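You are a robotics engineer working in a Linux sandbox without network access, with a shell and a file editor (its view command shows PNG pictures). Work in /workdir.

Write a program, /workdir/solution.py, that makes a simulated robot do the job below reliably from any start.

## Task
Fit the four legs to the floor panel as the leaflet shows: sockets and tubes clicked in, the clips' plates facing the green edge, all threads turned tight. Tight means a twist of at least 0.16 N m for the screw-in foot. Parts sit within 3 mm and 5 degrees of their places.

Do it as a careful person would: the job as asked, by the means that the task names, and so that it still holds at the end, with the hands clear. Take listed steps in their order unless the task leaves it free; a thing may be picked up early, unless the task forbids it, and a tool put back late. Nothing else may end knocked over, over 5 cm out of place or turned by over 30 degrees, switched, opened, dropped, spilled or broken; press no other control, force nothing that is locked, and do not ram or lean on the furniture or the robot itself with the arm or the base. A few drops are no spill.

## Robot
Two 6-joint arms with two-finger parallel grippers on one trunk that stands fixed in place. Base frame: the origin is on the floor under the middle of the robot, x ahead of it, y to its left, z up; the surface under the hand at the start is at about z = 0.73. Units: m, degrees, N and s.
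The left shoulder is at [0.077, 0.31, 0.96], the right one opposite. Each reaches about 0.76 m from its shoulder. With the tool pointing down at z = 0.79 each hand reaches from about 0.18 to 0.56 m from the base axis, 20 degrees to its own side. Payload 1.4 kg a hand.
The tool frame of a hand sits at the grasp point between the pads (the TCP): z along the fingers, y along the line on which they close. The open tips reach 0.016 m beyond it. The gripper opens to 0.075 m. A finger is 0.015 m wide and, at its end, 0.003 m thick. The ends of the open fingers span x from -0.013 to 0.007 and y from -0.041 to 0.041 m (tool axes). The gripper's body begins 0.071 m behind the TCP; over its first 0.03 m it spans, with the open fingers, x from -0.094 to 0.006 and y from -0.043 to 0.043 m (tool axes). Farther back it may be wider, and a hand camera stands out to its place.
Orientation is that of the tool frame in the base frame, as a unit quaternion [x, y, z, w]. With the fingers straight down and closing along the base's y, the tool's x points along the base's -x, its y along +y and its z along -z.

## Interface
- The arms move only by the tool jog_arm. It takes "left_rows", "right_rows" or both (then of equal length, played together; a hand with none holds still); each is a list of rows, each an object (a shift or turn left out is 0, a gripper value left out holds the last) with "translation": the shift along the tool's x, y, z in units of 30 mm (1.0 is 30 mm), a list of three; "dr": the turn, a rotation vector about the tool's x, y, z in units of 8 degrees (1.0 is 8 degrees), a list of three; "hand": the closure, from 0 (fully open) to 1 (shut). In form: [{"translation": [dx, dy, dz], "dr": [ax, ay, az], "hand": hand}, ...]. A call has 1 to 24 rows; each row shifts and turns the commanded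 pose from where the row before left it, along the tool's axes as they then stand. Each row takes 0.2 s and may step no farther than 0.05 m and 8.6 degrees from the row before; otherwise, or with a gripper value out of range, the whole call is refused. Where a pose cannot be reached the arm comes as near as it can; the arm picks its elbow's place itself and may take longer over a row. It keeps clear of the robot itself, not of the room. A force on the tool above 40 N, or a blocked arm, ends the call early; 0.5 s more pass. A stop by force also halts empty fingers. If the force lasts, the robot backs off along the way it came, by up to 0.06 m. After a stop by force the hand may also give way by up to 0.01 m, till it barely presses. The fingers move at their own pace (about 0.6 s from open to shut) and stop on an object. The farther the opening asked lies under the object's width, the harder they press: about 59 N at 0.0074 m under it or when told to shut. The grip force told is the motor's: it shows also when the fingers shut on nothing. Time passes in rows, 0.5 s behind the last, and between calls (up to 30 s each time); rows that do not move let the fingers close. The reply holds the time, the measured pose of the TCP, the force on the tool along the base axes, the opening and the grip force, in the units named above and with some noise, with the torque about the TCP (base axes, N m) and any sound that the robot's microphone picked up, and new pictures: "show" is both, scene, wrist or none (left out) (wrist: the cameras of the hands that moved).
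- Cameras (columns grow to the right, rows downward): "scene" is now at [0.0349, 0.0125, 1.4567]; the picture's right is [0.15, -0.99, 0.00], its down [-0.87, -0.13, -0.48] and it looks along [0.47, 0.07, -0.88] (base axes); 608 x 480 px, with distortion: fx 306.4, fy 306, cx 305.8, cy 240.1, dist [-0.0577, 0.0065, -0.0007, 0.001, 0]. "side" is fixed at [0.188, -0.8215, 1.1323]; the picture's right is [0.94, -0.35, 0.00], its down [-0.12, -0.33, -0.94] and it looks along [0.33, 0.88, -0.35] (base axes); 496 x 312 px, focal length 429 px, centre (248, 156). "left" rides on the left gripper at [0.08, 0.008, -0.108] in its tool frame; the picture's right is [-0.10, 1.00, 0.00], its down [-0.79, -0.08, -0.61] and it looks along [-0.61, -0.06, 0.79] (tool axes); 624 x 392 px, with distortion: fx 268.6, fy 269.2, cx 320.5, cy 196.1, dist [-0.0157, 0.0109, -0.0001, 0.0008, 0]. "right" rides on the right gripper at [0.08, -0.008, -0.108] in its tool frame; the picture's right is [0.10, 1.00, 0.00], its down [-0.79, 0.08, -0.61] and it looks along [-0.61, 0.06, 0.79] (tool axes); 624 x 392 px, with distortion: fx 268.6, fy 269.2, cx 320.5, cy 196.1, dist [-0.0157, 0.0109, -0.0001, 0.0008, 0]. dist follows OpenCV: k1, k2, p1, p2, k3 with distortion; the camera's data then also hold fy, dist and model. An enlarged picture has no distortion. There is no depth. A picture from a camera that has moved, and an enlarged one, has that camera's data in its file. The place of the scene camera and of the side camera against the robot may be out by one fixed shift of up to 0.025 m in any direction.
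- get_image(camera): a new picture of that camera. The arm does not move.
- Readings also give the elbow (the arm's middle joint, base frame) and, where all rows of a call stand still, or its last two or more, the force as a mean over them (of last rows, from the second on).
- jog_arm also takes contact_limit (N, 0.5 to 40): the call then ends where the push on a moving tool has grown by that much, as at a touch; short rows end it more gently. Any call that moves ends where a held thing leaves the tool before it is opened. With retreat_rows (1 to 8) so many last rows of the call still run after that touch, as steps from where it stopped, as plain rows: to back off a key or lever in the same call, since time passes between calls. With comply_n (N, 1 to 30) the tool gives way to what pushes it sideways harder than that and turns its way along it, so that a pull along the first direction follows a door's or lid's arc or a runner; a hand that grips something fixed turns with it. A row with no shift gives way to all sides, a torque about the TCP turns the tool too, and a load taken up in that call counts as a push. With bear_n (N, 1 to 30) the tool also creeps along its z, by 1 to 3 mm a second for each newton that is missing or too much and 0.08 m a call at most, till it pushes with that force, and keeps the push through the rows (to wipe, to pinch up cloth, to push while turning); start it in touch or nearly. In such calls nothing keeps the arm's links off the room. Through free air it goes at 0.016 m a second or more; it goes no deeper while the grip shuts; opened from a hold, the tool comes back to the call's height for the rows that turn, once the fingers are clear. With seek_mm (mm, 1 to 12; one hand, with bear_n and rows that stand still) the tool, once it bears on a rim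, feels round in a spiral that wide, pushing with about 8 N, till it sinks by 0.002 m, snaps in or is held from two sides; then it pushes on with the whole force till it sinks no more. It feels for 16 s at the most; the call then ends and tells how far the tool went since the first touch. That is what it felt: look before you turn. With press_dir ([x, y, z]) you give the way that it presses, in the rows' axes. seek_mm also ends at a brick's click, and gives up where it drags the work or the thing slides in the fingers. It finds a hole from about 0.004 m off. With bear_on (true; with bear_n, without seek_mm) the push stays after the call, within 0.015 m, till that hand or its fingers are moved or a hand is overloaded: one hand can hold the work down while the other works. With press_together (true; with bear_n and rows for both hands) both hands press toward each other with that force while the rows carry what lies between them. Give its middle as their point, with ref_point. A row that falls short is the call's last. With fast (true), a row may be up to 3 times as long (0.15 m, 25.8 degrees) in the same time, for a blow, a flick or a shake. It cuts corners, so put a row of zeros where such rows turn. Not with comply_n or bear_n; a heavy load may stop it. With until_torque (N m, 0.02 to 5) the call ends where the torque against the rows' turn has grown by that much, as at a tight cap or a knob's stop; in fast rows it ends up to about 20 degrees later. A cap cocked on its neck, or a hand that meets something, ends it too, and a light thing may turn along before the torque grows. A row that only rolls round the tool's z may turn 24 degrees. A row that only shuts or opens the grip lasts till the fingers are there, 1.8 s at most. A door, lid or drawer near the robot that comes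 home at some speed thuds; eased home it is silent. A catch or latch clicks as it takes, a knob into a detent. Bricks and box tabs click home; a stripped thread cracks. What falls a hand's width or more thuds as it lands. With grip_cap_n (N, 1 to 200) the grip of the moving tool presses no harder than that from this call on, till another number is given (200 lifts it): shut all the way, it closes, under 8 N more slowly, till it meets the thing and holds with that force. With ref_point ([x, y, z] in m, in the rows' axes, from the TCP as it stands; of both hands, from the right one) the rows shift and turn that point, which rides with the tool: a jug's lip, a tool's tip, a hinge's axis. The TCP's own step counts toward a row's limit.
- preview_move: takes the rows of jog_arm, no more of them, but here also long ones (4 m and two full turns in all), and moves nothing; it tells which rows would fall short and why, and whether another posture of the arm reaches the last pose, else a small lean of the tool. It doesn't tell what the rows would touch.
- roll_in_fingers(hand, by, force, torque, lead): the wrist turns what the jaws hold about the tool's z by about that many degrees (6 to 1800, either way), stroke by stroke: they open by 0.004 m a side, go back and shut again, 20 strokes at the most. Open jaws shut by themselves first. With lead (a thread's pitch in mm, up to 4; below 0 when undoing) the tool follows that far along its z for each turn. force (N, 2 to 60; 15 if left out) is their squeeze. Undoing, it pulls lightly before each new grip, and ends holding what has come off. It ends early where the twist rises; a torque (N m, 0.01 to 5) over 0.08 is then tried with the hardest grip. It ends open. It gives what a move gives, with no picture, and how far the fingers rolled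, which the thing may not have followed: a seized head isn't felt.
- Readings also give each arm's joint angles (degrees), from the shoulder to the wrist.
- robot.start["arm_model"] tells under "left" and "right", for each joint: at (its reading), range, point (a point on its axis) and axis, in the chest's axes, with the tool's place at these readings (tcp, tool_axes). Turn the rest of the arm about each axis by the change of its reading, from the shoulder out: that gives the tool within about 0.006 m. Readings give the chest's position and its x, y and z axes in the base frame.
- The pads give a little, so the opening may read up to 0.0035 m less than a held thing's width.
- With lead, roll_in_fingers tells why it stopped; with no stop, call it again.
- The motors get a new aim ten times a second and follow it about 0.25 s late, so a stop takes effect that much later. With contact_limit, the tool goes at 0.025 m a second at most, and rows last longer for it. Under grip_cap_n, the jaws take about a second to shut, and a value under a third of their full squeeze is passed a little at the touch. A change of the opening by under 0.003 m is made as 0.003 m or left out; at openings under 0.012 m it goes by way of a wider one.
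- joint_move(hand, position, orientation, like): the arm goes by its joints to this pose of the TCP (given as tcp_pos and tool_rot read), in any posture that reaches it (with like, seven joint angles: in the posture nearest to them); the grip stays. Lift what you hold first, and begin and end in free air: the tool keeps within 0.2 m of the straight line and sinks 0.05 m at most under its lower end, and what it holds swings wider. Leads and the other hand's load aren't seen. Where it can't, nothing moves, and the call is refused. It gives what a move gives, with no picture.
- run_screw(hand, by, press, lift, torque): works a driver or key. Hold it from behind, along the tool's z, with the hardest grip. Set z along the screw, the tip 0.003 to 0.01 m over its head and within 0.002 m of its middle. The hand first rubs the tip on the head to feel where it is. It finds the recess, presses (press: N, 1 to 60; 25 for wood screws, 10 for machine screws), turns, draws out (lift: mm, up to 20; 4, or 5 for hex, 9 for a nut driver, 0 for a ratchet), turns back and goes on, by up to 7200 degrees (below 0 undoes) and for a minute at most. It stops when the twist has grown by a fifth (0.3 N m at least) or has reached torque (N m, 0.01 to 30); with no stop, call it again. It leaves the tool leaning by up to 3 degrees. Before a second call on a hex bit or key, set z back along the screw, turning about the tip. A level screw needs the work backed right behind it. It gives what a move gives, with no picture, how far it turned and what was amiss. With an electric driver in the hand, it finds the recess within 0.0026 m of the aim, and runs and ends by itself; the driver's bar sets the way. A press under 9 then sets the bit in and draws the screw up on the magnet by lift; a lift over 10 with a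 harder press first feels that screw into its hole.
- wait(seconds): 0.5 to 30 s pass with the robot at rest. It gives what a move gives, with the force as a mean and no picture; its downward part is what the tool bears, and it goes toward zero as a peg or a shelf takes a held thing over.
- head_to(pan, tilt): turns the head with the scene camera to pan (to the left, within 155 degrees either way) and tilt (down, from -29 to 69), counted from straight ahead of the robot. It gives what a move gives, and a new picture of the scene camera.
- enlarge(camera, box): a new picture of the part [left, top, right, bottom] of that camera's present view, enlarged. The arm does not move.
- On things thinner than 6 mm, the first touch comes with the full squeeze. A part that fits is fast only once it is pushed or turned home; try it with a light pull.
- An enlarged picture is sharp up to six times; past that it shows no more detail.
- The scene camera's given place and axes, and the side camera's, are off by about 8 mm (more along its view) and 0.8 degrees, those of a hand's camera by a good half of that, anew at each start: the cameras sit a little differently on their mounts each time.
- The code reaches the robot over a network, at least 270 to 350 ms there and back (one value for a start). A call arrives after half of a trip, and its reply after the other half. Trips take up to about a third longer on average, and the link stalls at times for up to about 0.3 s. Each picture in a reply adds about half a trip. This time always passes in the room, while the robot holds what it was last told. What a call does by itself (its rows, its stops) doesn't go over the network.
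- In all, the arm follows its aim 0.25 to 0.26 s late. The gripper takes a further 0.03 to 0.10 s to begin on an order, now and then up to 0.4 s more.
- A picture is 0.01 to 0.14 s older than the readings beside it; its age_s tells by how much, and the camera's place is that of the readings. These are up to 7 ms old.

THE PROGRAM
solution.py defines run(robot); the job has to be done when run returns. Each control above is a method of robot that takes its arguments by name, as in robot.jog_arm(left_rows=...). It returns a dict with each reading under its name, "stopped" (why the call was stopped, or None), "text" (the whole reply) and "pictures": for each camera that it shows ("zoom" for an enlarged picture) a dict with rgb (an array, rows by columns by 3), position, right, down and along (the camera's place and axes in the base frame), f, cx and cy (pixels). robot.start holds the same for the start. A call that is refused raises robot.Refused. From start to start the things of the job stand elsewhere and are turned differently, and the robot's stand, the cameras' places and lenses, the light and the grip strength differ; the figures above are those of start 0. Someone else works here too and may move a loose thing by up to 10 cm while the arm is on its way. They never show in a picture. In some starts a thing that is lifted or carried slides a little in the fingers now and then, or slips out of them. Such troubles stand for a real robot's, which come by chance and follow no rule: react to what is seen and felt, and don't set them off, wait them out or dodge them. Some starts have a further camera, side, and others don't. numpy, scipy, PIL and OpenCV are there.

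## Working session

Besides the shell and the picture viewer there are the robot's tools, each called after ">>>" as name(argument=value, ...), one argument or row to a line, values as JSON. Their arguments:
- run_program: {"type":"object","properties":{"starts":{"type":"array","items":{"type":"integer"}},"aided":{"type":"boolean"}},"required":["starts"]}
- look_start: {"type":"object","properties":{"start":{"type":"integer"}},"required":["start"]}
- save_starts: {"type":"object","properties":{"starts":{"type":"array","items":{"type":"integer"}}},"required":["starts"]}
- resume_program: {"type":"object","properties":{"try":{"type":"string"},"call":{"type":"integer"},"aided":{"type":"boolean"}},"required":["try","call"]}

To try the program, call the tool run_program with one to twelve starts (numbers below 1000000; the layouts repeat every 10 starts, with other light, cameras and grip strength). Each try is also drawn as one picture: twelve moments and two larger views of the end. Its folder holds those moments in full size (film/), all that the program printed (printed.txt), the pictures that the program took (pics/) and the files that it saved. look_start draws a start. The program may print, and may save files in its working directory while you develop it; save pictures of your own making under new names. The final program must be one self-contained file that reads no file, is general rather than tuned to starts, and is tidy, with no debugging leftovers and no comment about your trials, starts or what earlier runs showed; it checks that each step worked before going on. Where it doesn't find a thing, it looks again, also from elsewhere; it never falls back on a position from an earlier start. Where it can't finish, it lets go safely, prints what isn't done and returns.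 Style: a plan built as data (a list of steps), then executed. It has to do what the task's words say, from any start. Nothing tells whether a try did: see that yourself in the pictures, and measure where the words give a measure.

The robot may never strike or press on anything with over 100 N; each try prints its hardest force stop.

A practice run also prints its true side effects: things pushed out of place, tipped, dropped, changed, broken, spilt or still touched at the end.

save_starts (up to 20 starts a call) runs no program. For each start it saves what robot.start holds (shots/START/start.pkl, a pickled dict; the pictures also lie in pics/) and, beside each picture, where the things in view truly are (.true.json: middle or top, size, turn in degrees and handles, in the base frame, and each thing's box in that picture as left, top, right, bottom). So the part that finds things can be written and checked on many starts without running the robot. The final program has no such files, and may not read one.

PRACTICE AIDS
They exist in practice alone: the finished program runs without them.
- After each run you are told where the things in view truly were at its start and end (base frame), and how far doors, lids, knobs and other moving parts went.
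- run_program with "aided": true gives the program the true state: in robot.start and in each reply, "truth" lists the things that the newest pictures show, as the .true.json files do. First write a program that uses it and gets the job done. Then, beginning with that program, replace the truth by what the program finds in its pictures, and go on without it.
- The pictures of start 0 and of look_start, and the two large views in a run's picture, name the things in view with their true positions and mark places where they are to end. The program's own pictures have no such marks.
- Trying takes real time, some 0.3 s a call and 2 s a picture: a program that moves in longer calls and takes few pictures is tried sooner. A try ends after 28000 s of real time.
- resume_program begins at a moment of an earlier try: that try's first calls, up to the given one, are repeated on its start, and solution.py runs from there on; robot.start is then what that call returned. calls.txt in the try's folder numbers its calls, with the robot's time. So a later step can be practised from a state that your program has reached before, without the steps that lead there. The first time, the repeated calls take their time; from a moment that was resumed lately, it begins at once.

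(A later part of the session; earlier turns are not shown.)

```bash
cd /workdir; cat runs/016_start4/log.txt | cut -c1-220
```

```text
   0    0 STEP 0 find the kit and learn where the hands are cpu 0
  12    7     head 0 58 0.66/622 0.99/170 panel (0.0 -0.0) 0.0
  12    7     seated socket (-65.0 100.0) -0.46 (-0.1 0.0 -0.1|-0.1 -0.1 0.0)
  12    7     seated socket (-64.9 -100.0) -0.50 (0.3 -0.0 0.7|0.0 0.3 -0.0)
  12    7     seated socket (85.0 100.0) -0.54 (0.1 0.0 0.3|-0.0 0.1 0.0)
  12    7     seated socket (85.1 -100.0) -0.52 (-0.1 0.0 -0.5|-0.0 -0.2 -0.0)
  12    7     found f0.93 f0.91 s0.87 t0.79 s0.87 s0.94 f0.91 s0.88 f0.73 t0.74 t0.71 t0.79 c0.73 c0.75
  12    7     missing {}
  13   26     mount True 0.87 (-1.1 -3.3 0.0|0.1 -0.0 -0.0)
  13   26     fix r OK x1 0.84/296 0.99/133 surprise (-1.8 1.8 1.1|-1.8 0.9 2.2) sd (0.3 0.2 0.2) panel (-0.1 -0.4) 0.1
  14   30     fix r OK x1 0.91/277 0.99/142 surprise (2.0 -2.2 -0.7|-0.6 -0.0 -0.0) sd (0.2 0.2 0.2) panel (0.0 -0.3) 0.0
  15   34     fix r OK x1 0.88/217 0.97/62 surprise (-1.1 0.6 -1.7|-0.1 0.2 -0.1) sd (0.4 0.4 0.3) panel (0.3 -0.6) 0.1
  16   38     fix r OK x1 0.94/170 0.98/105 surprise (2.1 -3.0 -1.4|-0.7 0.1 0.2) sd (0.6 0.5 0.3) panel (0.7 -0.2) 0.1
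  18   48     mount True 0.94 (-2.4 0.3 -1.1|-0.0 -0.0 0.0)
  18   48     fix l OK x1 0.88/142 0.98/111 surprise (-0.9 5.9 1.6|-1.0 0.6 3.8) sd (0.3 0.3 0.3) panel (0.5 -0.1) 0.1
  19   51     fix l OK x1 0.90/152 0.98/109 surprise (-2.3 3.5 -2.2|1.1 0.3 0.0) sd (0.4 0.4 0.2) panel (0.4 0.0) 0.0
  20   55     fix l OK x1 0.81/176 0.98/105 surprise (-0.6 -2.5 -0.1|-0.2 0.3 -0.3) sd (0.4 0.2 0.3) panel (0.2 -0.1) -0.0
  21   59     fix l OK x1 0.82/185 0.96/54 surprise (-1.8 2.9 -0.8|0.7 0.2 -0.1) sd (0.6 0.6 0.6) panel (0.4 -0.2) -0.0
  21   59 STEP 1 click in the socket of leg 1 cpu 13
  21   59   move cost 11 to leg
  21   59   take socket (-38.6 193.4 758.1) t26 left h20 lean 20
  22   62     fix l OK x1 0.79/92 0.94/31 surprise (-0.2 -1.0 -0.6|0.3 -0.1 -0.0) sd (0.2 0.1 0.2) panel (0.9 0.3) -0.0
  23   62     sight socket True sup 0.92/142 o0.86 c0.95 moved (0.1 -0.7 -0.5|0.2 0.1 0.1) ERR(0.5 -0.3 -0.4) tilt 26.3/26
  26   68     settle 2.8 in 1
  27   70     shut w 0.0403 off (-2.4 1.4 -0.1|-0.4 -0.6 -0.1)
  30   76     hand socket x1 sup 0.96/110 o0.93 c0.96 moved (-0.0 0.2 -0.4|0.7 0.2 -0.3) sd (0.1 0.2 0.2|0.9 0.3 2.4) w 0.0403 ERR(1.6 -1.4 4.2) tilt 0.9/1
  30   76     fix l OK x1 0.88/124 0.91/21 surprise (-1.5 1.8 -2.5|0.6 0.2 -0.2) sd (0.3 0.4 0.3) panel (0.7 0.2) -0.1
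  35   83     settle 0.8 in 4
  37   84     hand socket x1 sup 0.96/112 o0.91 c0.97 moved (-0.5 0.1 0.6|-0.3 -0.3 0.1) sd (0.1 0.2 0.2|0.9 0.3 2.4) w 0.0403 ERR(0.1 -1.1 1.6) tilt 0.6/0
  37   84     fix l OK x1 0.87/104 0.92/22 surprise (0.3 1.6 -1.2|-0.1 0.2 0.2) sd (0.2 0.4 0.2) panel (0.6 0.1) -0.1
  42   92     settle 2.4 in 5
  44   96     bear 4 off (-2.4 2.6 8.0) turn 0.6 F [2.6, -0.7, 10.9] 
  45   98     bear 0 off (3.9 -0.0 10.0) turn 0.9 F [-3.0, 3.4, -1.8] 
  47  100     hand socket x1 sup 0.89/113 o0.74 c0.96 moved (0.3 0.1 -0.4|-0.4 0.3 0.2) sd (0.2 0.1 0.3|1.0 0.3 2.4) w 0.0403 ERR(1.6 2.6 0.3) tilt 1.1/1
  47  100     fix l OK x1 0.91/135 0.95/35 surprise (-1.9 -2.4 0.5|-0.0 -0.0 -0.3) sd (0.3 0.4 0.3) panel (0.5 0.1) -0.1
  50  105     settle 0.3 in 2
  52  106     hand socket x1 sup 0.97/113 o0.93 c0.97 moved (-0.1 -0.2 0.0|0.4 -0.1 -0.1) sd (0.1 0.1 0.2|0.9 0.3 2.4) w 0.0403 ERR(0.6 0.3 2.5) tilt 1.4/1
  52  106     fix l OK x1 0.88/110 0.92/22 surprise (-0.1 0.2 -1.3|0.1 0.1 0.0) sd (0.2 0.4 0.2) panel (0.6 0.1) -0.1
  52  106     settle 0.6 in 0
  54  110     bear 4 off (-3.2 -1.5 -1.5) turn 0.6 F [-1.5, 2.2, 5.9] 
  56  114     push 15 snap
  57  115   pressed socket to 15 clicked True firmest 51
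  60  120 STEP 2 click in the socket of leg 2 cpu 14
  60  120   move cost 10 to leg
  60  120   take socket (80.4 220.1 756.7) t0 left h20 lean 0
  61  124     fix l OK x1 0.96/54 0.96/48 surprise (1.4 -2.9 -1.2|-0.2 -0.4 -0.2) sd (0.2 0.2 0.4) panel (0.3 0.0) -0.0
  62  124     sight socket True sup 0.95/140 o0.97 c0.90 moved (1.5 -0.9 1.0|0.0 -0.7 -0.0) ERR(3.0 0.2 0.7) tilt 1.0/0
  65  130     settle 2.2 in 1
  66  132     shut w 0.0403 off (1.9 -1.2 -1.5|-0.0 0.1 0.2)
  69  136     hand socket x1 sup 0.96/110 o0.96 c0.93 moved (3.2 0.1 1.5|-0.3 0.8 -0.0) sd (0.1 0.1 0.2|0.4 0.3 3.0) w 0.0403 ERR(-0.3 0.0 -0.8) tilt 0.7/1
  69  136     fix l OK x1 0.66/42 0.94/32 surprise (0.5 0.1 1.1|-0.1 -0.3 0.0) sd (1.1 0.5 0.9) panel (0.4 0.0) 0.0
  74  144     settle 2.6 in 4
  76  145     hand socket x1 sup 0.98/113 o0.96 c0.97 moved (-0.0 -0.0 0.1|-0.0 -0.1 0.0) sd (0.1 0.1 0.2|0.3 0.3 3.0) w 0.0403 ERR(1.7 -2.5 2.3) tilt 1.7/1
  76  145     fix l OK x1 0.65/38 0.93/28 surprise (-1.0 2.8 -1.9|0.1 0.1 0.2) sd (1.0 0.5 0.9) panel (0.4 -0.1) 0.0
  81  153     settle 0.9 in 5
  83  156     bear 4 off (-0.6 2.4 -1.6) turn 0.3 F [7.3, -2.8, 9.9] 
  84  158     push 12 snap
  85  160   pressed socket to 12 clicked True firmest 62
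  88  165 STEP 3 click in the socket of leg 3 cpu 14
  88  165   move cost 10 to leg
  88  165   take socket (-38.3 437.5 756.7) t0 left h20 lean 0
  89  169     fix l OK x1 0.89/79 0.00/0 surprise (-0.3 -4.1 -1.1|-0.3 0.1 0.0) sd (0.4 0.2 0.5) panel (0.4 -0.1) 0.0
  90  169     sight socket True sup 0.95/142 o0.97 c0.90 moved (-1.6 -0.9 2.8|0.5 0.0 0.0) ERR(-0.9 0.6 2.5) tilt 0.4/0
  95  177     settle 2.8 in 1
  96  179     shut w 0.0403 off (-2.6 -0.7 -2.1|-0.1 -0.3 0.1)
  99  185     hand socket x1 sup 0.97/114 o0.96 c0.95 moved (0.9 0.1 -0.0|-0.2 0.3 0.0) sd (0.1 0.2 0.2|0.3 0.3 3.0) w 0.0403 ERR(-0.3 0.4 -0.2) tilt 1.0/1
  99  185     fix l OK x1 0.71/95 0.93/25 surprise (-0.5 -1.5 -0.7|-0.2 -0.7 -0.0) sd (0.3 0.4 0.4) panel (0.4 -0.2) 0.0
 103  192     settle 0.2 in 3
 105  193     hand socket x1 sup 0.98/114 o0.96 c0.97 moved (-0.0 -0.0 0.0|-0.0 -0.1 0.0) sd (0.1 0.2 0.2|0.3 0.3 3.0) w 0.0403 ERR(0.2 -1.4 1.3) tilt 1.0/1
 105  193     fix l OK x1 0.85/92 0.92/24 surprise (-0.4 0.1 -1.7|-0.1 0.2 0.0) sd (0.3 0.4 0.4) panel (0.3 -0.4) 0.0
 105  193     settle 0.2 in 0
 107  197     bear 4 off (-2.1 -2.1 -3.3) turn 0.2 F [3.9, -5.7, 9.4] snap
 109  200   pressed socket to 12 clicked True firmest 63
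 112  205 STEP 4 click in the socket of leg 4 cpu 14
 112  205   move cost 11 to leg
 112  205   take socket (-145.3 230.0 758.0) t26 left h20 lean -15
 113  211     fix l OK x1 0.81/99 0.96/54 surprise (0.3 -0.5 -0.1|-0.2 -0.1 -0.1) sd (0.4 0.3 0.5) panel (0.2 -0.0) 0.0
 114  211     sight socket True sup 0.95/158 o0.94 c0.93 moved (0.2 -0.1 0.6|0.1 -0.6 0.1) ERR(-0.2 0.9 0.6) tilt 26.6/26
 119  219     settle 2.1 in 1
 120  221     shut w 0.0393 off (-0.0 0.4 -0.3|0.1 -0.2 0.1)
 123  227     hand socket x1 sup 0.98/94 o0.96 c0.96 moved (0.4 0.1 0.3|-0.4 0.8 -0.1) sd (0.2 0.1 0.2|0.7 0.3 2.7) w 0.0393 ERR(-2.5 -0.6 0.3) tilt 1.3/1
 123  227     fix l OK x1 0.90/71 0.96/45 surprise (2.6 0.6 0.3|-0.3 -0.4 0.1) sd (0.3 0.3 0.4) panel (0.3 -0.1) -0.0
 125  230     settle 0.5 in 1
 127  231     hand socket x1 sup 0.97/94 o0.96 c0.94 moved (0.0 -0.1 -0.0|0.0 -0.1 0.0) sd (0.2 0.1 0.2|0.8 0.3 2.7) w 0.0393 ERR(1.2 0.1 0.7) tilt 1.3/1
 127  231     fix l OK x1 0.85/63 0.95/41 surprise (-0.8 -0.1 -0.4|-0.0 0.1 -0.0) sd (0.2 0.3 0.4) panel (0.3 -0.1) 0.0
 127  231     settle 0.1 in 0
 129  236     bear 4 off (1.3 0.6 -0.4) turn 0.5 F [-5.9, 1.9, 5.1] 
 135  246     push 26 snap
 136  247   pressed socket to 26 clicked True firmest 41
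 139  252 STEP 5 move parts that the legs would hem in cpu 15
 139  252 STEP 6 click in the tube of leg 1 cpu 17
 139  252   move cost 10 to leg
 139  252   take tube (13.8 -223.2 786.8) t0 right h77 lean 10
 141  263     fix r OK x1 0.88/179 0.94/51 surprise (-0.5 1.3 0.8|0.1 -0.1 0.1) sd (0.2 0.1 0.2) panel (0.7 -0.4) 0.1
 142  263     sight tube True sup 0.67/148 o0.58 c0.82 / sup 0.52/132 o0.64 c0.09 moved (0.3 0.3 -0.5|-0.5 0.1 -0.0) ERR(0.1 0.1 0.3) tilt 0.5/0
 145  268     settle 4.0 in 2
 148  274     shut w 0.0307 off (0.1 0.1 -0.8|-0.1 0.0 0.0)
 149  275 TROUBLE Trouble('the right arm cannot reach that far') travel_to < hover < insert < carry_out < bring < click_in < f < execute
 150  278     bear 0 off (-0.5 -2.5 -3.6) turn 0.5 F [0.8, 0.0, -3.8] 
 152  279     hand tube x1 sup 0.87/109 o0.84 c0.89 moved (-0.1 -0.3 -1.3|-1.7 -0.2 0.3) sd (0.2 0.1 0.3|0.5 0.2 2.8) w 0.0307 ERR(0.7 -0.1 1.5) tilt 0.7/1
 154  282     hand tube x1 sup 0.94/109 o0.91 c0.93 moved (-0.1 -0.0 0.2|0.0 -0.1 -0.0) sd (0.2 0.1 0.3|0.5 0.2 2.8) w 0.0307 ERR(-0.6 1.3 0.9) tilt 0.1/1
 154  282     fix r OK x1 0.92/134 0.96/49 surprise (0.5 -1.5 -1.4|-0.0 0.2 -0.1) sd (0.3 0.2 0.3) panel (0.4 -0.4) 0.1
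 156  286     bear 1 off (-0.5 0.0 0.0) turn 0.2 F [-1.0, -1.1, 5.7] 
 170  299     head 0 58 0.71/594 0.98/114 panel (-0.0 -0.0) 0.0
 170  299     seated tube (-65.1 99.9) -0.10 (0.3 0.3 0.7|0.4 0.0 -0.0)
 170  299     seated tube (-65.0 -100.1) 0.13 (0.2 -0.4 -0.5|-0.4 -0.4 0.0)
 170  299     seated tube (84.9 100.0) -0.03 (-1.0 -0.9 -0.2|-0.9 1.1 0.0)
 170  299     seated tube (85.0 -100.0) 0.20 (-0.5 0.6 0.5|1.1 0.6 -0.0)
 170  299     found f0.94 f0.94 t0.77 f0.93 f0.73 t0.79 t0.72 c0.74 c0.71
 170  299     missing {'tube': 1}
 183  314     head 14 52 0.69/592 0.97/114 panel (0.0 -0.0) 0.0
 183  314     found 
 183  314     missing {'tube': 1}
 196  328     head -14 64 0.72/592 0.98/114 panel (0.0 -0.1) 0.0
 196  328     found 
 196  328     missing {'tube': 1}
 196  328 STEP 6 click in the tube of leg 1 cpu 40
 196  328   move cost 25 to (30.0 -380.0 765.0) t0
 196  328   take tube (115.6 -212.2 755.4) t90 right h34 lean -55
 198  349     fix r OK x1 0.54/143 0.84/55 surprise (0.4 1.4 0.1|0.0 0.1 0.1) sd (0.1 0.4 0.2) panel (0.4 -0.5) 0.0
 199  349     sight tube True sup 0.89/147 o0.93 c0.78 / sup 0.73/127 o0.91 c0.12 moved (0.1 -0.2 -0.2|0.0 -0.0 -0.0) ERR(-0.3 -0.3 0.2) tilt 89.9/90
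 204  358     shut w 0.0305 off (-0.8 -1.2 -0.5|0.1 -0.3 -0.1)
 208  368     hand tube x1 sup 0.71/90 o0.80 c0.53 moved (-2.3 0.4 0.3|-0.2 0.2 -0.3) sd (0.3 0.3 0.4|1.4 0.6 1.1) w 0.0305 ERR(-1.2 0.2 0.1) tilt 0.7/0
 208  368     fix r OK x1 0.90/229 0.00/0 surprise (2.1 0.2 0.6|0.3 -0.3 0.1) sd (0.2 0.2 0.1) panel (0.4 -0.5) 0.0
 212  375     bear 1 off (-0.3 -0.9 1.9) turn 0.3 F [-4.0, 2.4, 3.4] 
 216  381   move cost 10 to leg
 216  381   take tube (30.0 -379.4 814.0) t0 right h77 lean 10
 218  389     fix r OK x1 0.92/177 0.94/30 surprise (-0.7 -0.2 2.1|-0.1 -0.0 -0.2) sd (0.2 0.3 0.3) panel (0.5 -0.8) 0.0
 219  389     sight tube True sup 0.83/147 o0.83 c0.78 / sup 0.68/131 o0.88 c0.00 moved (-1.3 -1.4 -0.7|-0.3 1.0 -0.0) ERR(-0.3 0.3 1.3) tilt 0.8/0
 225  399     shut w 0.031 off (-0.7 -0.5 -0.5|0.0 -0.2 0.1)
 228  404     hand tube x1 sup 0.89/107 o0.87 c0.89 moved (-0.5 0.2 -1.5|0.3 -1.0 -0.0) sd (0.2 0.1 0.3|0.5 0.2 2.8) w 0.031 ERR(12.0 4.8 8.9) tilt 1.4/0
 228  404     fix r FAILED x2 0.04/100 0.00/46 surprise (-2.0 -2.8 -2.2|-0.7 0.2 -0.9) sd (1.8 2.3 1.4) panel (1.1 2.3) 1.9
 233  412     settle 3.0 in 4
 235  413     hand tube x1 sup 0.87/107 o0.84 c0.89 moved (-0.0 -0.0 -0.2|-0.2 -0.1 0.0) sd (0.2 0.1 0.3|0.5 0.2 2.9) w 0.031 ERR(5.3 4.0 4.7) tilt 1.7/1
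 235  413     fix r OK x2 0.76/101 0.89/42 surprise (-5.5 -3.5 -4.4|-0.1 0.1 0.1) sd (0.6 0.5 0.5) panel (0.3 -0.1) -0.1
 235  413 TROUBLE Trouble('the right arm cannot reach that far') settle < insert < carry_out < bring < click_in < f < execute
 235  413 TROUBLE in clear_hand Trouble('the right arm cannot reach that far')
 235  413 TROUBLE in clear_hand Trouble('the right arm cannot reach that far')
 249  426     head 0 58 0.70/596 0.98/114 panel (0.0 -0.0) 0.0
 249  426     seated tube (-65.0 100.0) -0.11 (0.3 0.4 0.9|0.5 0.1 0.0)
 249  426     seated tube (-65.0 -100.0) 0.13 (0.6 -0.0 0.1|-0.0 -0.5 -0.0)
 249  426     seated tube (85.0 100.0) -0.04 (0.1 -0.5 -1.0|-0.2 -0.3 -0.0)
 249  426     seated tube (85.0 -100.0) 0.17 (-0.2 0.2 0.1|-0.2 0.2 0.0)
 249  426     found f0.93 f0.91 t0.74 f0.94 f0.69 t0.71 c0.75 c0.73
 249  426     missing {'tube': 2}
 262  441     head 14 52 0.69/598 0.97/114 panel (0.0 -0.0) 0.0
 262  441     found t0.56
 262  441     missing {'tube': 1}
 275  457     head -14 64 0.70/599 0.98/114 panel (0.0 -0.1) 0.0
 275  457     found 
 275  457     missing {'tube': 1}
 275  457 STEP 6 click in the tube of leg 1 cpu 66
 275  457   move cost 11 to leg
 275  457   take tube (25.5 -123.3 806.4) t23 right h77 lean 15
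 277  478     fix r OK x1 0.82/102 0.90/79 surprise (0.2 -0.5 0.9|0.1 -0.0 0.0) sd (0.5 0.2 0.3) panel (0.1 -0.2) 0.1
 278  478     sight tube False sup 0.31/151 o0.24 c0.43 / sup 0.23/132 o0.30 c0.00 moved (-0.0 0.0 0.0|0.0 0.0 0.0) ERR(15.5 -2.3 2.4) tilt 23.3/0
 278  478     found f0.61
 278  478     missing {'tube': 2}
 278  478 TROUBLE Trouble('a tube is no longer where it was') stand_off < take < carry_out < bring < click_in < f < execute
 291  503     head 0 58 0.70/599 0.98/114 panel (0.0 -0.0) 0.0
 291  503     seated tube (-65.0 99.9) -0.10 (-0.6 -0.4 0.0|-0.3 0.7 -0.0)
 291  503     seated tube (-64.9 -100.1) 0.12 (0.6 0.1 0.1|0.0 -0.6 0.0)
 291  503     seated tube (85.0 100.0) -0.03 (-1.0 -0.5 -0.2|-0.6 1.1 0.0)
 291  503     seated tube (85.1 -100.0) 0.17 (-0.3 -0.2 0.0|-0.4 0.4 0.0)
 291  503     found f0.94 f0.92 t0.81 f0.95 f0.71 t0.69 c0.74 c0.71
 291  503     missing {'tube': 2}
 304  519     head 14 52 0.69/598 0.97/114 panel (0.0 -0.1) 0.0
 304  519     found 
 304  519     missing {'tube': 2}
 317  533     head -14 64 0.71/599 0.98/114 panel (0.0 -0.1) 0.0
 317  533     found 
 317  533     missing {'tube': 2}
 317  533 STEP 6 click in the tube of leg 1 cpu 101
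 317  533   move cost 29 to leg
 317  533   take tube (14.0 -289.2 755.3) t90 right h77 lean -60
 319  554     fix r OK x1 0.62/329 0.69/30 surprise (1.6 -0.8 -0.1|0.2 -0.2 -0.2) sd (0.1 0.2 0.1) panel (0.1 -0.2) 0.0
 320  554     sight tube True sup 0.75/117 o0.71 c0.77 / sup 0.60/96 o0.80 c0.07 moved (0.5 -0.6 0.1|-0.6 -0.0 -0.0) ERR(-0.5 -0.8 0.5) tilt 89.6/90
 326  564     shut w 0.03 off (0.4 0.0 -1.1|0.1 -0.2 0.1)
 330  572     hand tube x1 sup 0.74/92 o0.85 c0.58 moved (-3.4 0.2 1.4|-1.2 -0.3 -2.0) sd (0.5 0.1 0.5|1.4 0.2 0.8) w 0.03 ERR(-0.2 -2.0 3.1) tilt 2.1/2
 330  572     fix r OK x1 0.88/311 0.83/10 surprise (-0.8 2.1 -0.7|0.2 -0.0 0.4) sd (0.3 0.2 0.4) panel (0.2 0.1) -0.1
 335  580     settle 0.9 in 4
 337  581     hand tube x50 sup 0.73/96 o0.82 c0.58 moved (0.3 -0.2 -0.2|0.1 -0.3 0.2) sd (0.4 0.2 0.4|1.5 0.2 0.8) w 0.03 ERR(-0.1 1.2 3.6) tilt 0.7/1
 337  581     fix r OK x1 0.87/296 0.75/6 surprise (-0.7 -0.2 -0.2|-0.2 0.1 0.1) sd (0.3 0.2 0.4) panel (0.3 0.2) -0.1
 340  586     settle 0.6 in 3
 342  591     bear 4 off (-2.4 -0.0 0.8) turn 0.4 F [-1.5, 1.0, 7.4] 
 347  600     push 18 snap
 348  601   pressed tube to 18 clicked True firmest 21
 351  606 TROUBLE Enough() f < execute < run
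 355  619 END cpu 103 aimerr (-0.0 0.2 -0.1 0.3 -0.0 -0.0) (0.4 1.3 1.5 6.1 1.0 0.6)
```

```bash
cd /workdir; cat src/a_base.py src/b_shapes.py src/d_world.py
```

```text
import contextlib
import copy
import itertools
from dataclasses import dataclass

import cv2
import numpy as np
from scipy import ndimage
from scipy.spatial.transform import Rotation

# --------------------------------------------------------------------------------------
# Poses (4 x 4 matrices; metres and radians)
# --------------------------------------------------------------------------------------

DEG = np.pi / 180
MM = 1e-3
EX, EY, EZ = np.eye(3)
norm = np.linalg.norm


def unit(v):
    v = np.asarray(v, float)
    return v / np.maximum(norm(v, axis=-1, keepdims=True), 1e-12)


def rot(vector):
    return Rotation.from_rotvec(vector).as_matrix()


def rotvec(matrix):
    return Rotation.from_matrix(matrix).as_rotvec()


def pose(R=np.eye(3), p=np.zeros(3)):
    R, p = np.asarray(R, float), np.asarray(p, float)
    T = np.zeros(np.broadcast_shapes(R.shape[:-2], p.shape[:-1]) + (4, 4))
    T[..., :3, :3], T[..., :3, 3], T[..., 3, 3] = R, p, 1
    return T


def shift(x=0.0, y=0.0, z=0.0):
    return pose(p=(x, y, z))


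def inverse(T):
    Rt = np.swapaxes(T[..., :3, :3], -1, -2)
    return pose(Rt, -(Rt @ T[..., :3, 3:])[..., 0])


def apply(T, points):
    points = np.asarray(points, float)
    if points.ndim == 1:
        return T[..., :3, :3] @ points + T[..., :3, 3]
    return points @ np.swapaxes(T[..., :3, :3], -1, -2) + T[..., None, :3, 3]


def nudged(T, step):
    """T after a small shift and turn (six numbers) in its own axes."""
    return T @ pose(rot(step[3:]), step[:3])


def between(A, B):
    """The shift and turn, in A's axes, that lead from pose A to pose B."""
    D = inverse(A) @ B
    return np.concatenate([D[..., :3, 3], rotvec(D[..., :3, :3])], -1)


def angle(u, v):
    return np.arccos(np.clip(np.sum(unit(u) * unit(v), -1), -1, 1))


def swing(u, v):
    """The shortest rotation that turns direction u into direction v."""
    axis = np.cross(u, v)
    if norm(axis) < 1e-9:
        axis = np.cross(u, EX if abs(unit(u)[0]) < 0.9 else EY)
    return rot(unit(axis) * angle(u, v))


def wrap(a):
    return (a + np.pi) % (2 * np.pi) - np.pi


def heading(azimuth):
    return np.stack([np.cos(azimuth), np.sin(azimuth), np.zeros(np.shape(azimuth))], -1)


# --------------------------------------------------------------------------------------
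# Arm kinematics
# --------------------------------------------------------------------------------------

SIDES = ("left", "right")
MIRROR = {"left": -1.0, "right": 1.0}
ARM_BASE = {"left": np.array([0.06, 0.3, 0.96]), "right": np.array([0.06, -0.3, 0.96])}
LINKS = np.array([[0.02, 0, 0], [0, 0, 0.264], [-0.06, 0, 0.245],
                  [0, 0, 0.075], [0, 0, 0], [0.044, 0, 0.1653]])
JOINT_AXES = np.array([EZ, EY, EY, EY, EX, EZ])
JOINT_LOW = np.array([-140, -88, 14, -88, -88, -118]) * DEG
JOINT_HIGH = np.array([140, 118, 175, 88, 88, 118]) * DEG


def chain(side, q):
    """Joint points, joint axes and the tool pose for joint angles q (..., 6)."""
    q = np.asarray(q, float)
    R = np.broadcast_to(np.eye(3), q.shape[:-1] + (3, 3))
    p = np.broadcast_to(ARM_BASE[side], q.shape[:-1] + (3,))
    points, axes = [], []
    for i, axis in enumerate(JOINT_AXES):
        points.append(p)
        axes.append(R @ axis)
        c, s = np.cos(q[..., i, None, None]), np.sin(q[..., i, None, None])
        R = R @ (c * np.eye(3) + s * np.cross(np.eye(3), axis) + (1 - c) * np.outer(axis, axis))
        p = p + R @ LINKS[i]
    return np.stack(points, -2), np.stack(axes, -2), pose(R, p)


def forward(side, q):
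    return chain(side, q)[2]


def jacobian(side, q):
    """Base-frame shift of the TCP and turn of the tool for each joint (..., 6, 6)."""
    points, axes, T = chain(side, q)
    return np.swapaxes(np.concatenate([np.cross(axes, T[..., None, :3, 3] - points), axes], -1), -1, -2)


def solve_joints(side, T):
    """Joint angles for tool poses T, and the room left to the nearest joint limit (< 0: out of reach)."""
    R = T[..., :3, :3]
    wrist = T[..., :3, 3] - R @ LINKS[5] - ARM_BASE[side]
    q1 = np.arctan2(wrist[..., 1], wrist[..., 0])
    out, across = heading(q1), heading(q1 + np.pi / 2)
    q5 = -np.arcsin(np.clip(np.sum(R[..., 2] * across, -1), -1, 1))
    pitch = np.pi - np.arctan2(np.sum(R[..., 2] * out, -1), -R[..., 2, 2])
    q6 = np.arctan2(np.sum(R[..., 0] * across, -1), np.sum(R[..., 1] * across, -1))
    r = np.hypot(wrist[..., 0], wrist[..., 1]) - LINKS[0, 0] - LINKS[3, 2] * np.sin(pitch)
    h = wrist[..., 2] - LINKS[3, 2] * np.cos(pitch)
    upper, fore = norm(LINKS[1]), norm(LINKS[2])
    stretch = (r * r + h * h - upper ** 2 - fore ** 2) / (2 * upper * fore)
    bend = np.arccos(np.clip(stretch, -1, 1))
    q2 = np.arctan2(r, h) - np.arctan2(fore * np.sin(bend), upper + fore * np.cos(bend))
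    q3 = bend + np.arctan2(-LINKS[2, 0], LINKS[2, 2])
    q = np.stack([q1, q2, q3, pitch - q2 - q3, q5, q6], -1)
    room = np.minimum(q - JOINT_LOW, JOINT_HIGH - q).min(-1)
    return q, np.where(stretch > 1, np.minimum(room, 1 - stretch), room)


def tool_axes(azimuth, lean):
    """Tool axes with level jaws, the fingers leaning from straight down toward the azimuth."""
    return rot(EZ * azimuth) @ rot(EY * (np.pi - lean))


def circle(radius, z, count=16):
    return heading(np.arange(count) * 2 * np.pi / count) * radius + EZ * z


def corners(xs, ys, zs):
    return np.array(list(itertools.product(xs, ys, zs)), float)


# --------------------------------------------------------------------------------------
# The kit. Places are in the board's frame: origin on the floor under the board's middle,
# the green edge toward -x. Figures in the tables are millimetres.
# --------------------------------------------------------------------------------------

TABLE_TOP, BOARD_TOP, PANEL_TOP = 0.730, 0.739, 0.757
TABLE = np.array([-215, 480, -590, 590, 730]) * MM                  # x from, to; y from, to; top
BOARD = np.array([-190.5, 190, -460, 460, 739]) * MM
PANEL = np.array([-133, 135, -150, 150, 757]) * MM
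RACKS = np.array([[-130, 29.7, 215, 375, 753], [-147.3, -18, -325.2, -195.2, 753],
                  [37, 83.2, -412.4, -195.2, 765], [-45, 37, -412.4, -358.6, 765]]) * MM
LEG_PLACES = np.array([[85, -100], [85, 100], [-65, -100], [-65, 100]]) * MM
PANEL_HOLES = [(x, y, PANEL_TOP, 0.0075) for x, y in LEG_PLACES]    # x, y, top, radius
RACK_HOLES = np.array([(x, y, 753, 8) for x in (-95, -5) for y in (250, 340)]
                      + [(x, y, 753, 17.2) for x in (-120, -45) for y in (-295, -225)]
                      + [(x, y, 765, 10.8) for x, y in ((60, -225), (60, -305), (60, -385), (-20, -385))]) * MM
GREEN_EDGE = corners((-133, -114), (-150, 150), (739, 757)) * MM
OUTLINE, CREASE, STRIPE, WOOD_EDGE = range(4)


class Polygon:
    """Signed distance to a flat polygon, from a table."""
    CELL, REACH = 0.25 * MM, 0.11

    def __init__(self, points):
        size = int(2 * self.REACH / self.CELL) + 1
        inside = np.zeros((size, size), np.uint8)
        cv2.fillPoly(inside, [np.round((points + self.REACH) / self.CELL * 8).astype(np.int32)], 1, shift=3)
        out, within = (cv2.distanceTransform(m, cv2.DIST_L2, 5) for m in (1 - inside, inside))
        self.table = (out - np.maximum(within - 1, 0)) * np.float32(self.CELL)

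    def __call__(self, a, b):
        i, j = (np.clip((v + self.REACH) / self.CELL + 0.5, 0, len(self.table) - 1).astype(np.int32) for v in (a, b))
        return np.maximum(self.table[j, i], np.maximum(abs(a), abs(b)) - self.REACH)


class Shape:
    """A part's solid: convex pieces, a signed distance, and the edges that a camera sees."""
    dark, round = True, True

    def finish(self, pieces, more_points=()):
        self.pieces = pieces
        self.points = np.concatenate([*pieces, *more_points])
        self.middle = (self.points.min(0) + self.points.max(0)) / 2
        self.radius = norm(self.points - self.middle, axis=1).max()

    def edges(self, eye):
        """Points, tangents and kinds of the edges seen from the eye; outlines run with the part on their left."""
        points, tangents, kinds = self.all_edges(eye)
        toward = unit(eye - points)
        left = unit(np.cross(toward, tangents))
        steps = np.arange(1.5 * MM, 2 * self.radius, 1.5 * MM)
        steps = np.concatenate([steps, [0], -steps])[:, None]
        depths = [self.distance((points + left * d)[:, None] + steps * toward[:, None]) for d in (0.6 * MM, -0.6 * MM)]
        ahead = steps[:, 0] > 2.9 * MM
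        seen = np.maximum(*(d[:, ahead].min(1) for d in depths)) > -0.1 * MM
        on_left, on_right = (d.min(1) < 0.1 * MM for d in depths)
        outline = on_left != on_right
        tangents = np.where((on_right & outline)[:, None], -tangents, tangents)
        facing = norm(np.cross(toward, tangents), axis=1) > 0.25
        keep = seen & facing & np.where(outline, kinds != STRIPE, kinds != OUTLINE)
        return points[keep], tangents[keep], np.where(outline, OUTLINE, kinds)[keep]


class Turned(Shape):
    """A part that is round about its z, from its profile of (radius, z, kind of edge)."""

    def __init__(self, profile, stripes=()):
        profile = np.array(profile, float)
        self.profile = profile[:, :2] * MM
        self.section = Polygon(np.concatenate([self.profile, self.profile[::-1] * [-1, 1]]))
        self.walls = [(a, b) for a, b in zip(self.profile, self.profile[1:]) if b[1] - a[1] > 1.9 * MM]
        rings = [(r * MM, z * MM, k) for r, z, k in list(profile) + [s + (STRIPE,) for s in stripes]]
        rings = [(circle(r, z, int(r / (0.6 * MM))), k) for r, z, k in rings]
        self.ring_points = np.concatenate([p for p, _ in rings])
        self.ring_kinds = np.concatenate([[k] * len(p) for p, k in rings]).astype(int)
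        self.finish([np.concatenate([circle(*a), circle(*b)]) for a, b in self.walls],
                    [circle(a[0], z) for a, b in self.walls for z in np.arange(a[1] + 0.012, b[1] - 0.004, 0.012)])

    def distance(self, p):
        return self.section(np.hypot(p[..., 0], p[..., 1]), p[..., 2])

    def all_edges(self, eye):
        points, tangents = [self.ring_points], [unit(np.cross(EZ, self.ring_points))]
        for (r, low), (r_high, high) in self.walls:
            if abs(r - r_high) < 1e-6 and norm(eye[:2]) > 1.5 * r:
                for sign in (-1, 1):
                    side = r * heading(np.arctan2(eye[1], eye[0]) + sign * np.arccos(r / norm(eye[:2])))
                    z = np.arange(low + 1.5 * MM, high - MM, 3 * MM)
                    points.append(side + z[:, None] * EZ)
                    tangents.append(np.tile(EZ, (len(z), 1)))
        points = np.concatenate(points)
        return points, np.concatenate(tangents), np.pad(self.ring_kinds, (0, len(points) - len(self.ring_kinds)))


class Clip(Shape):
    """An open ring round z, with a neck and a plate toward -x."""
    dark, round = False, False

    def __init__(self, outer=19.9, inner=16.9, gap=38, neck=4, back=-30.0, front=-33.8, half=21, height=18):
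        self.height = height * MM
        arc = np.linspace(gap * DEG, np.pi - neck / outer, 15)
        inside = np.linspace(np.pi, gap * DEG, 15)
        side = np.concatenate([heading(inside)[:, :2] * inner, heading(arc)[:, :2] * outer,
                               [[back, neck], [back, half], [front, half], [front, 0]]]) * MM
        plan = np.concatenate([side, side[-2:0:-1] * [1, -1]])
        self.section = Polygon(plan)
        points, tangents = [], []
        for a, b in zip(plan, np.roll(plan, -1, 0)):
            count = max(1, int(norm(b - a) / (3 * MM)))
            for t, z in itertools.product((np.arange(count) + 0.5) / count, (0, self.height)):
                points.append([*(a + t * (b - a)), z])
                tangents.append([*unit(b - a), 0])
        self.rims, self.rim_tangents = np.array(points), np.array(tangents)
        self.posts = np.array([[x, s * half] for x in (back, front) for s in (-1, 1)]) * MM
        self.outer = outer * MM
        ring = np.linspace(gap * DEG, 2 * np.pi - gap * DEG, 11)
        pieces = [np.array([heading(a) * r + EZ * z for a in pair for r in (inner, outer) for z in (0, height)])
                  for pair in zip(ring, ring[1:])]
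        pieces += [corners((back, -inner), (-neck, neck), (0, height)), corners((front, back), (-half, half), (0, height))]
        self.finish([piece * MM for piece in pieces])

    def distance(self, p):
        return np.maximum(self.section(p[..., 0], p[..., 1]), abs(p[..., 2] - self.height / 2) - self.height / 2)

    def all_edges(self, eye):
        sides = self.outer * heading(np.arctan2(eye[1], eye[0]) + np.array([-1, 1]) * 84 * DEG)
        posts = np.concatenate([self.posts, sides[self.section(sides[:, 0], sides[:, 1]) < MM, :2]])
        posts = np.array([[x, y, z] for x, y in posts for z in np.linspace(0.15, 0.85, 5) * self.height])
        near_rim = (self.rims[:, 2] > 0) == (eye[2] > 0)
        kinds = np.concatenate([np.where(near_rim, CREASE, OUTLINE), np.full(len(posts), OUTLINE)])
        return np.concatenate([self.rims, posts]), np.concatenate([self.rim_tangents, np.tile(EZ, (len(posts), 1))]), kinds


class Woodwork:
    """The upper edges of boards and the rims of their holes; they run with the wood on their left."""
    dark = False

    def __init__(self, blocks, holes, mat=None):
        points, tangents = [], []
        for block, sign in [(b, 1) for b in blocks] + ([] if mat is None else [(mat, -1)]):
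            x0, x1, y0, y1, z = block
            ring = np.array([[x0, y0, z], [x1, y0, z], [x1, y1, z], [x0, y1, z]])
            for a, b in zip(ring, np.roll(ring, -1, 0)):
                t = np.arange(4 * MM, norm(b - a) - 3 * MM, 10 * MM)
                points.append(a + t[:, None] * unit(b - a))
                tangents.append(np.tile(sign * unit(b - a), (len(t), 1)))
        for x, y, z, r in holes:
            points.append(circle(r, z, 14) + [x, y, 0])
            tangents.append(-np.cross(EZ, circle(1, 0, 14)))
        self.points, self.tangents = np.concatenate(points), np.concatenate(tangents)

    def edges(self, eye):
        return self.points, self.tangents, np.full(len(self.points), WOOD_EDGE)


SOCKET_PROFILE = [(6, -11, OUTLINE), (7.3, -9.7, OUTLINE), (7.3, 0, OUTLINE), (26, 0, OUTLINE), (27.9, 1.1, OUTLINE),
                  (28, 3.4, CREASE), (21.5, 4, CREASE), (20.5, 7, OUTLINE), (20.5, 26, CREASE), (17.7, 26, CREASE)]
SHAPES = {
    "socket": Turned(SOCKET_PROFILE + [(16.5, 4, OUTLINE)]),
    "tube": Turned([(14, 0, OUTLINE), (16, 2, OUTLINE), (16, 93, OUTLINE), (14.5, 95, OUTLINE), (11, 95, CREASE),
                    (11, 65, OUTLINE)], stripes=[(16, 60), (16, 70), (16, 80)]),
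    "foot": Turned([(8, -22, OUTLINE), (9.7, -20, OUTLINE), (9.7, 0, OUTLINE), (22, 0, OUTLINE), (23.5, 1.5, OUTLINE),
                    (23.5, 14.5, OUTLINE), (22, 16, CREASE), (19.2, 16, OUTLINE), (19.2, 17, CREASE)]),
    "clip": Clip(),
}
END_FOR_END = pose(rot(EX * np.pi), 2 * SHAPES["tube"].middle)
LEG = Turned(SOCKET_PROFILE[3:] + [(16, 26, OUTLINE), (16, 97, OUTLINE), (14.5, 99, OUTLINE), (11, 99, CREASE),
                                   (11, 69, OUTLINE)], stripes=[(16, 64), (16, 74), (16, 84)])
FIXTURE_EDGES = Woodwork(RACKS, RACK_HOLES, BOARD)
PANEL_EDGES = Woodwork([PANEL], PANEL_HOLES)


def ground(points, panel=np.eye(4), slack=0.0, holes=False):
    """Height of the woodwork under points. With slack, its raised pieces count as that much smaller."""
    height = np.full(points.shape[:-1], TABLE_TOP)
    for p, blocks, bores in ((points, (BOARD, *RACKS), RACK_HOLES), (apply(inverse(panel), points), [PANEL], PANEL_HOLES)):
        x, y = p[..., 0], p[..., 1]
        for x0, x1, y0, y1, top in blocks:
            height[(x > x0 + slack) & (x < x1 - slack) & (y > y0 + slack) & (y < y1 - slack)] = top
        for hole_x, hole_y, _, radius in bores if holes else ():
            height[np.hypot(x - hole_x, y - hole_y) < radius + slack] = BOARD_TOP
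    return height


class Fingers:
    """The outline of the two fingers in the tool's frame, as the hand's camera sees it."""
    dark, round = True, False
    middle = np.zeros(3)
    EDGE = np.array([[-38.4, 0, -31.2], [-20.7, 0, -3.1], [-5.7, 0, 15.2], [4.9, 0, 15.3], [5.8, 1.5, 15.2],
                     [6.7, 2.2, 13.2], [7.3, 6.4, -13.5], [8.5, 12.7, -31.8]]) * MM

    def __init__(self, width):
        points, tangents = [], []
        for a, b in zip(self.EDGE, self.EDGE[1:]):
            count = max(2, int(norm(b - a) / (2 * MM)))
            points.append(a + EY * width / 2 + (np.arange(count)[:, None] + 0.5) / count * (b - a))
            tangents.append(np.tile(unit(a - b), (count, 1)))
        points, tangents = np.concatenate(points), np.concatenate(tangents)
        self.points = np.concatenate([points, points * [1, -1, 1]])
        self.tangents = np.concatenate([tangents, tangents * [-1, 1, -1]])

    def edges(self, eye):
        return self.points, self.tangents, np.full(len(self.points), OUTLINE)
# --------------------------------------------------------------------------------------
# Keeping clear: the hand and arm as balls, the bench as boxes
# --------------------------------------------------------------------------------------

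OPEN = 0.075
PAD = np.array([-3, 0, 6]) * MM                     # the point between the pads that a part's axis is put on
FINGER_BALLS = np.array([(x, r, z, r) for z, r, xs in (
    (14.5, 1.5, (-4.5, 0, 5)), (7, 2, (-10, -3, 4.5)), (-3, 2.5, (-18, -7, 4.5)), (-14, 3.5, (-25, -11, 4)),
    (-28, 6, (-33, -16, 2)), (-44, 11, (-48, -26, -3)), (-58, 12, (-80, -56, -30, -4))) for x in xs]) * MM
HAND_BALLS = np.array([(x, y, -84, 20) for x in (-76, -44, -12) for y in (-30, 0, 30)]
                      + [(-44, 0, -120, 33), (-44, 0, -165, 36), (15, 0, -130, 13), (40, 0, -130, 13),
                         (65, 0, -128, 14), (89, -8, -122, 16), (89, 8, -122, 16)]) * MM
PART_BALLS = {kind: np.array(balls) * MM for kind, balls in {
    "socket": [(0, 0, 8, 29)], "tube": [(0, 0, z, 19) for z in (12, 36, 60, 84)],
    "foot": [(0, 0, 7, 26), (0, 0, -14, 12)], "clip": [(0, 0, 9, 22), (-24, 0, 9, 23)]}.items()}


def hand_balls(width):
    finger = FINGER_BALLS + [0, width / 2, 0, 0]
    return np.concatenate([finger, finger * [1, -1, 1, 1], HAND_BALLS])


def hand_pieces(width):
    """The fingers and the gripper's body as convex pieces in the tool's frame."""
    cuts = [corners((x0, x1), (0, thick), (z,)) * MM + EY * width / 2
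            for z, x0, x1, thick in ((16, -6, 6.5, 2.5), (-13, -28, 7.5, 7), (-45, -52, 8, 22), (-66, -94, 8, 22))]
    finger = [np.concatenate(pair) for pair in zip(cuts, cuts[1:])]
    return finger + [piece * [1, -1, 1] for piece in finger] + [corners((-96, 8), (-60, 60), (-100, -60)) * MM]


def link_balls(joints):
    """Balls along the upper arm, forearm and wrist, from the joints' points (..., 6, 3)."""
    spans = ((1, 2, (0.35, 0.7, 1.0), 0.055), (2, 3, (0.25, 0.5, 0.75, 1.0), 0.045), (3, 4, (0.5,), 0.042))
    centres = [joints[..., a, :] * (1 - t) + joints[..., b, :] * t for a, b, ts, _ in spans for t in ts]
    return np.stack(centres, -2), np.array([radius for _, _, ts, radius in spans for _ in ts])


def slab(x0, x1, y0, y1, top, bottom=0.68):
    low, high = np.array([x0, y0, bottom]), np.array([x1, y1, top])
    return pose(p=(low + high) / 2), (high - low) / 2


LEAFLET = (shift(0.212, 0.13, TABLE_TOP) @ pose(rot(EY * 27 * DEG)) @ shift(0.05, 0, 0.185), np.array([0.05, 0.27, 0.125]))
TOOL_STAND = (slab(0.224, 0.29, -0.361, -0.183, 0.795), slab(0.222, 0.276, -0.25, -0.206, 0.957),
              slab(0.239, 0.271, -0.327, -0.295, 0.927))
ROBOT_BODY = (slab(-0.17, 0.172, -0.45, 0.45, 0.86, 0.78), slab(-0.05, 0.05, -0.05, 0.05, 1.6))


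@dataclass(frozen=True)
class Seat:
    """How a kind of part goes onto a leg."""
    height: float                                   # of the part's origin when it is pushed in
    tip: float                                      # z of its leading end
    depth: float                                    # how far it slides in
    carrier: str                                    # the part that it goes onto


SEATS = {"socket": Seat(0.757, -0.011, 0.011, None), "tube": Seat(0.761, 0.0, 0.022, "socket"),
         "clip": Seat(0.783, 0.0, 0.073, "tube"), "foot": Seat(0.865, -0.022, 0.013, "tube")}
ORDER = [(kind, leg) for kind in SEATS for leg in range(4) if kind != "clip" or LEG_PLACES[leg, 0] < 0]
LAST_LEG = ORDER[-1][1]
THREAD_PITCH, THREAD_TURN = 3 * MM, 1095 * DEG      # from where the foot drops in to its stop


@dataclass(eq=False)
class Part:
    kind: str
    pose: np.ndarray
    state: str = "loose"                            # loose, held, placed (on its leg, not yet home) or fitted
    leg: int = None
    turned: float = 0.0                             # how far a foot has been screwed in

    @property
    def shape(self):
        return SHAPES[self.kind]

    @property
    def middle(self):
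        return apply(self.pose, self.shape.middle)

    @property
    def pieces(self):
        return [apply(self.pose, piece) for piece in self.shape.pieces]


class Bench:
    """What stands round the robot, in the board's frame."""

    def __init__(self, base):
        self.parts = []
        self.panel = np.eye(4)
        self.base = base                            # the pose of the robot's base

    def move_panel(self, T):
        for part in self.parts:
            if part.leg is not None:
                part.pose = T @ inverse(self.panel) @ part.pose
        self.panel = T

    def seat(self, kind, leg):
        return self.panel @ shift(*LEG_PLACES[leg], SEATS[kind].height)

    def on_leg(self, kind, leg):
        return next((part for part in self.parts if part.kind == kind and part.leg == leg), None)

    def loose(self, kind):
        return [part for part in self.parts if part.kind == kind and part.state == "loose"]

    def ahead(self, kind):
        """The bench as it will be when only the last part of this kind is left to fit."""
        bench = copy.copy(self)
        bench.parts = [part for part in self.parts if part.state == "loose"]
        bench.parts += [Part(k, self.seat(k, leg), "fitted", leg) for k, leg in ORDER[:ORDER.index((kind, LAST_LEG))]]
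        return bench

    def fitted(self, kind, leg):
        part = self.on_leg(kind, leg)
        return part is not None and part.state == "fitted"

    def askew(self, clip):
        """How far a clip on its leg is turned from facing the green edge."""
        x = self.panel[:3, :3].T @ clip.pose[:3, 0]
        return np.arctan2(x[1], x[0])

    def looks_home(self, part):
        low = SEATS[part.kind].height - (part.kind == "foot") * THREAD_PITCH * THREAD_TURN / (2 * np.pi)
        return part.pose[2, 3] < low + 3 * MM and (part.kind != "clip" or abs(self.askew(part)) < 3 * DEG)

    def missing(self, kind):
        """How many parts of this kind are not accounted for."""
        return sum(k == kind for k, _ in ORDER) - sum(part.kind == kind for part in self.parts)

    def on_panel(self, part):
        x, y, _ = apply(inverse(self.panel), part.middle)
        return PANEL[0] < x < PANEL[1] and PANEL[2] < y < PANEL[3]

    def gap(self, centres, radii, skip=(), most=0.06, woodwork=True):
        """The least gap between each set of balls (..., balls, 3) and everything but the skipped parts."""
        shape = centres.shape[:-1]
        centres, radii = centres.reshape(-1, 3), np.broadcast_to(radii, shape).ravel()
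        gap = np.full(len(centres), most)
        low = np.flatnonzero(centres[:, 2] - radii < 0.885 + most)
        panel, panel_half = slab(*PANEL)
        floor = [slab(*block) for block in (TABLE, BOARD, *RACKS)] + [(self.panel @ panel, panel_half)]
        lowest = low[centres[low, 2] - radii[low] < RACKS[:, 4].max() + most]
        tall = [LEAFLET, *TOOL_STAND] + [(self.base @ T, half) for T, half in ROBOT_BODY]
        for boxes, chosen, margin in ((floor if woodwork else [], lowest, 0), (tall, slice(None), 0.008)):
            for T, half in boxes:
                a, b, c = abs(T[:3, :3].T @ (centres[chosen] - T[:3, 3]).T) - half[:, None]
                outside = np.sqrt(np.maximum(a, 0) ** 2 + np.maximum(b, 0) ** 2 + np.maximum(c, 0) ** 2)
                inside = np.minimum(np.maximum(np.maximum(a, b), c), 0)
                gap[chosen] = np.minimum(gap[chosen], outside + inside - radii[chosen] - margin)
        x, y, z = centres[low].T
        for part in self.parts:
            if part.state != "held" and part not in skip:
                px, py, pz = part.middle
                near = low[(x - px) ** 2 + (y - py) ** 2 + (z - pz) ** 2 < (part.shape.radius + most + radii[low]) ** 2]
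                if len(near):
                    gap[near] = np.minimum(gap[near], part.shape.distance(apply(inverse(part.pose), centres[near])) - radii[near])
        return gap.reshape(shape).min(-1)
```

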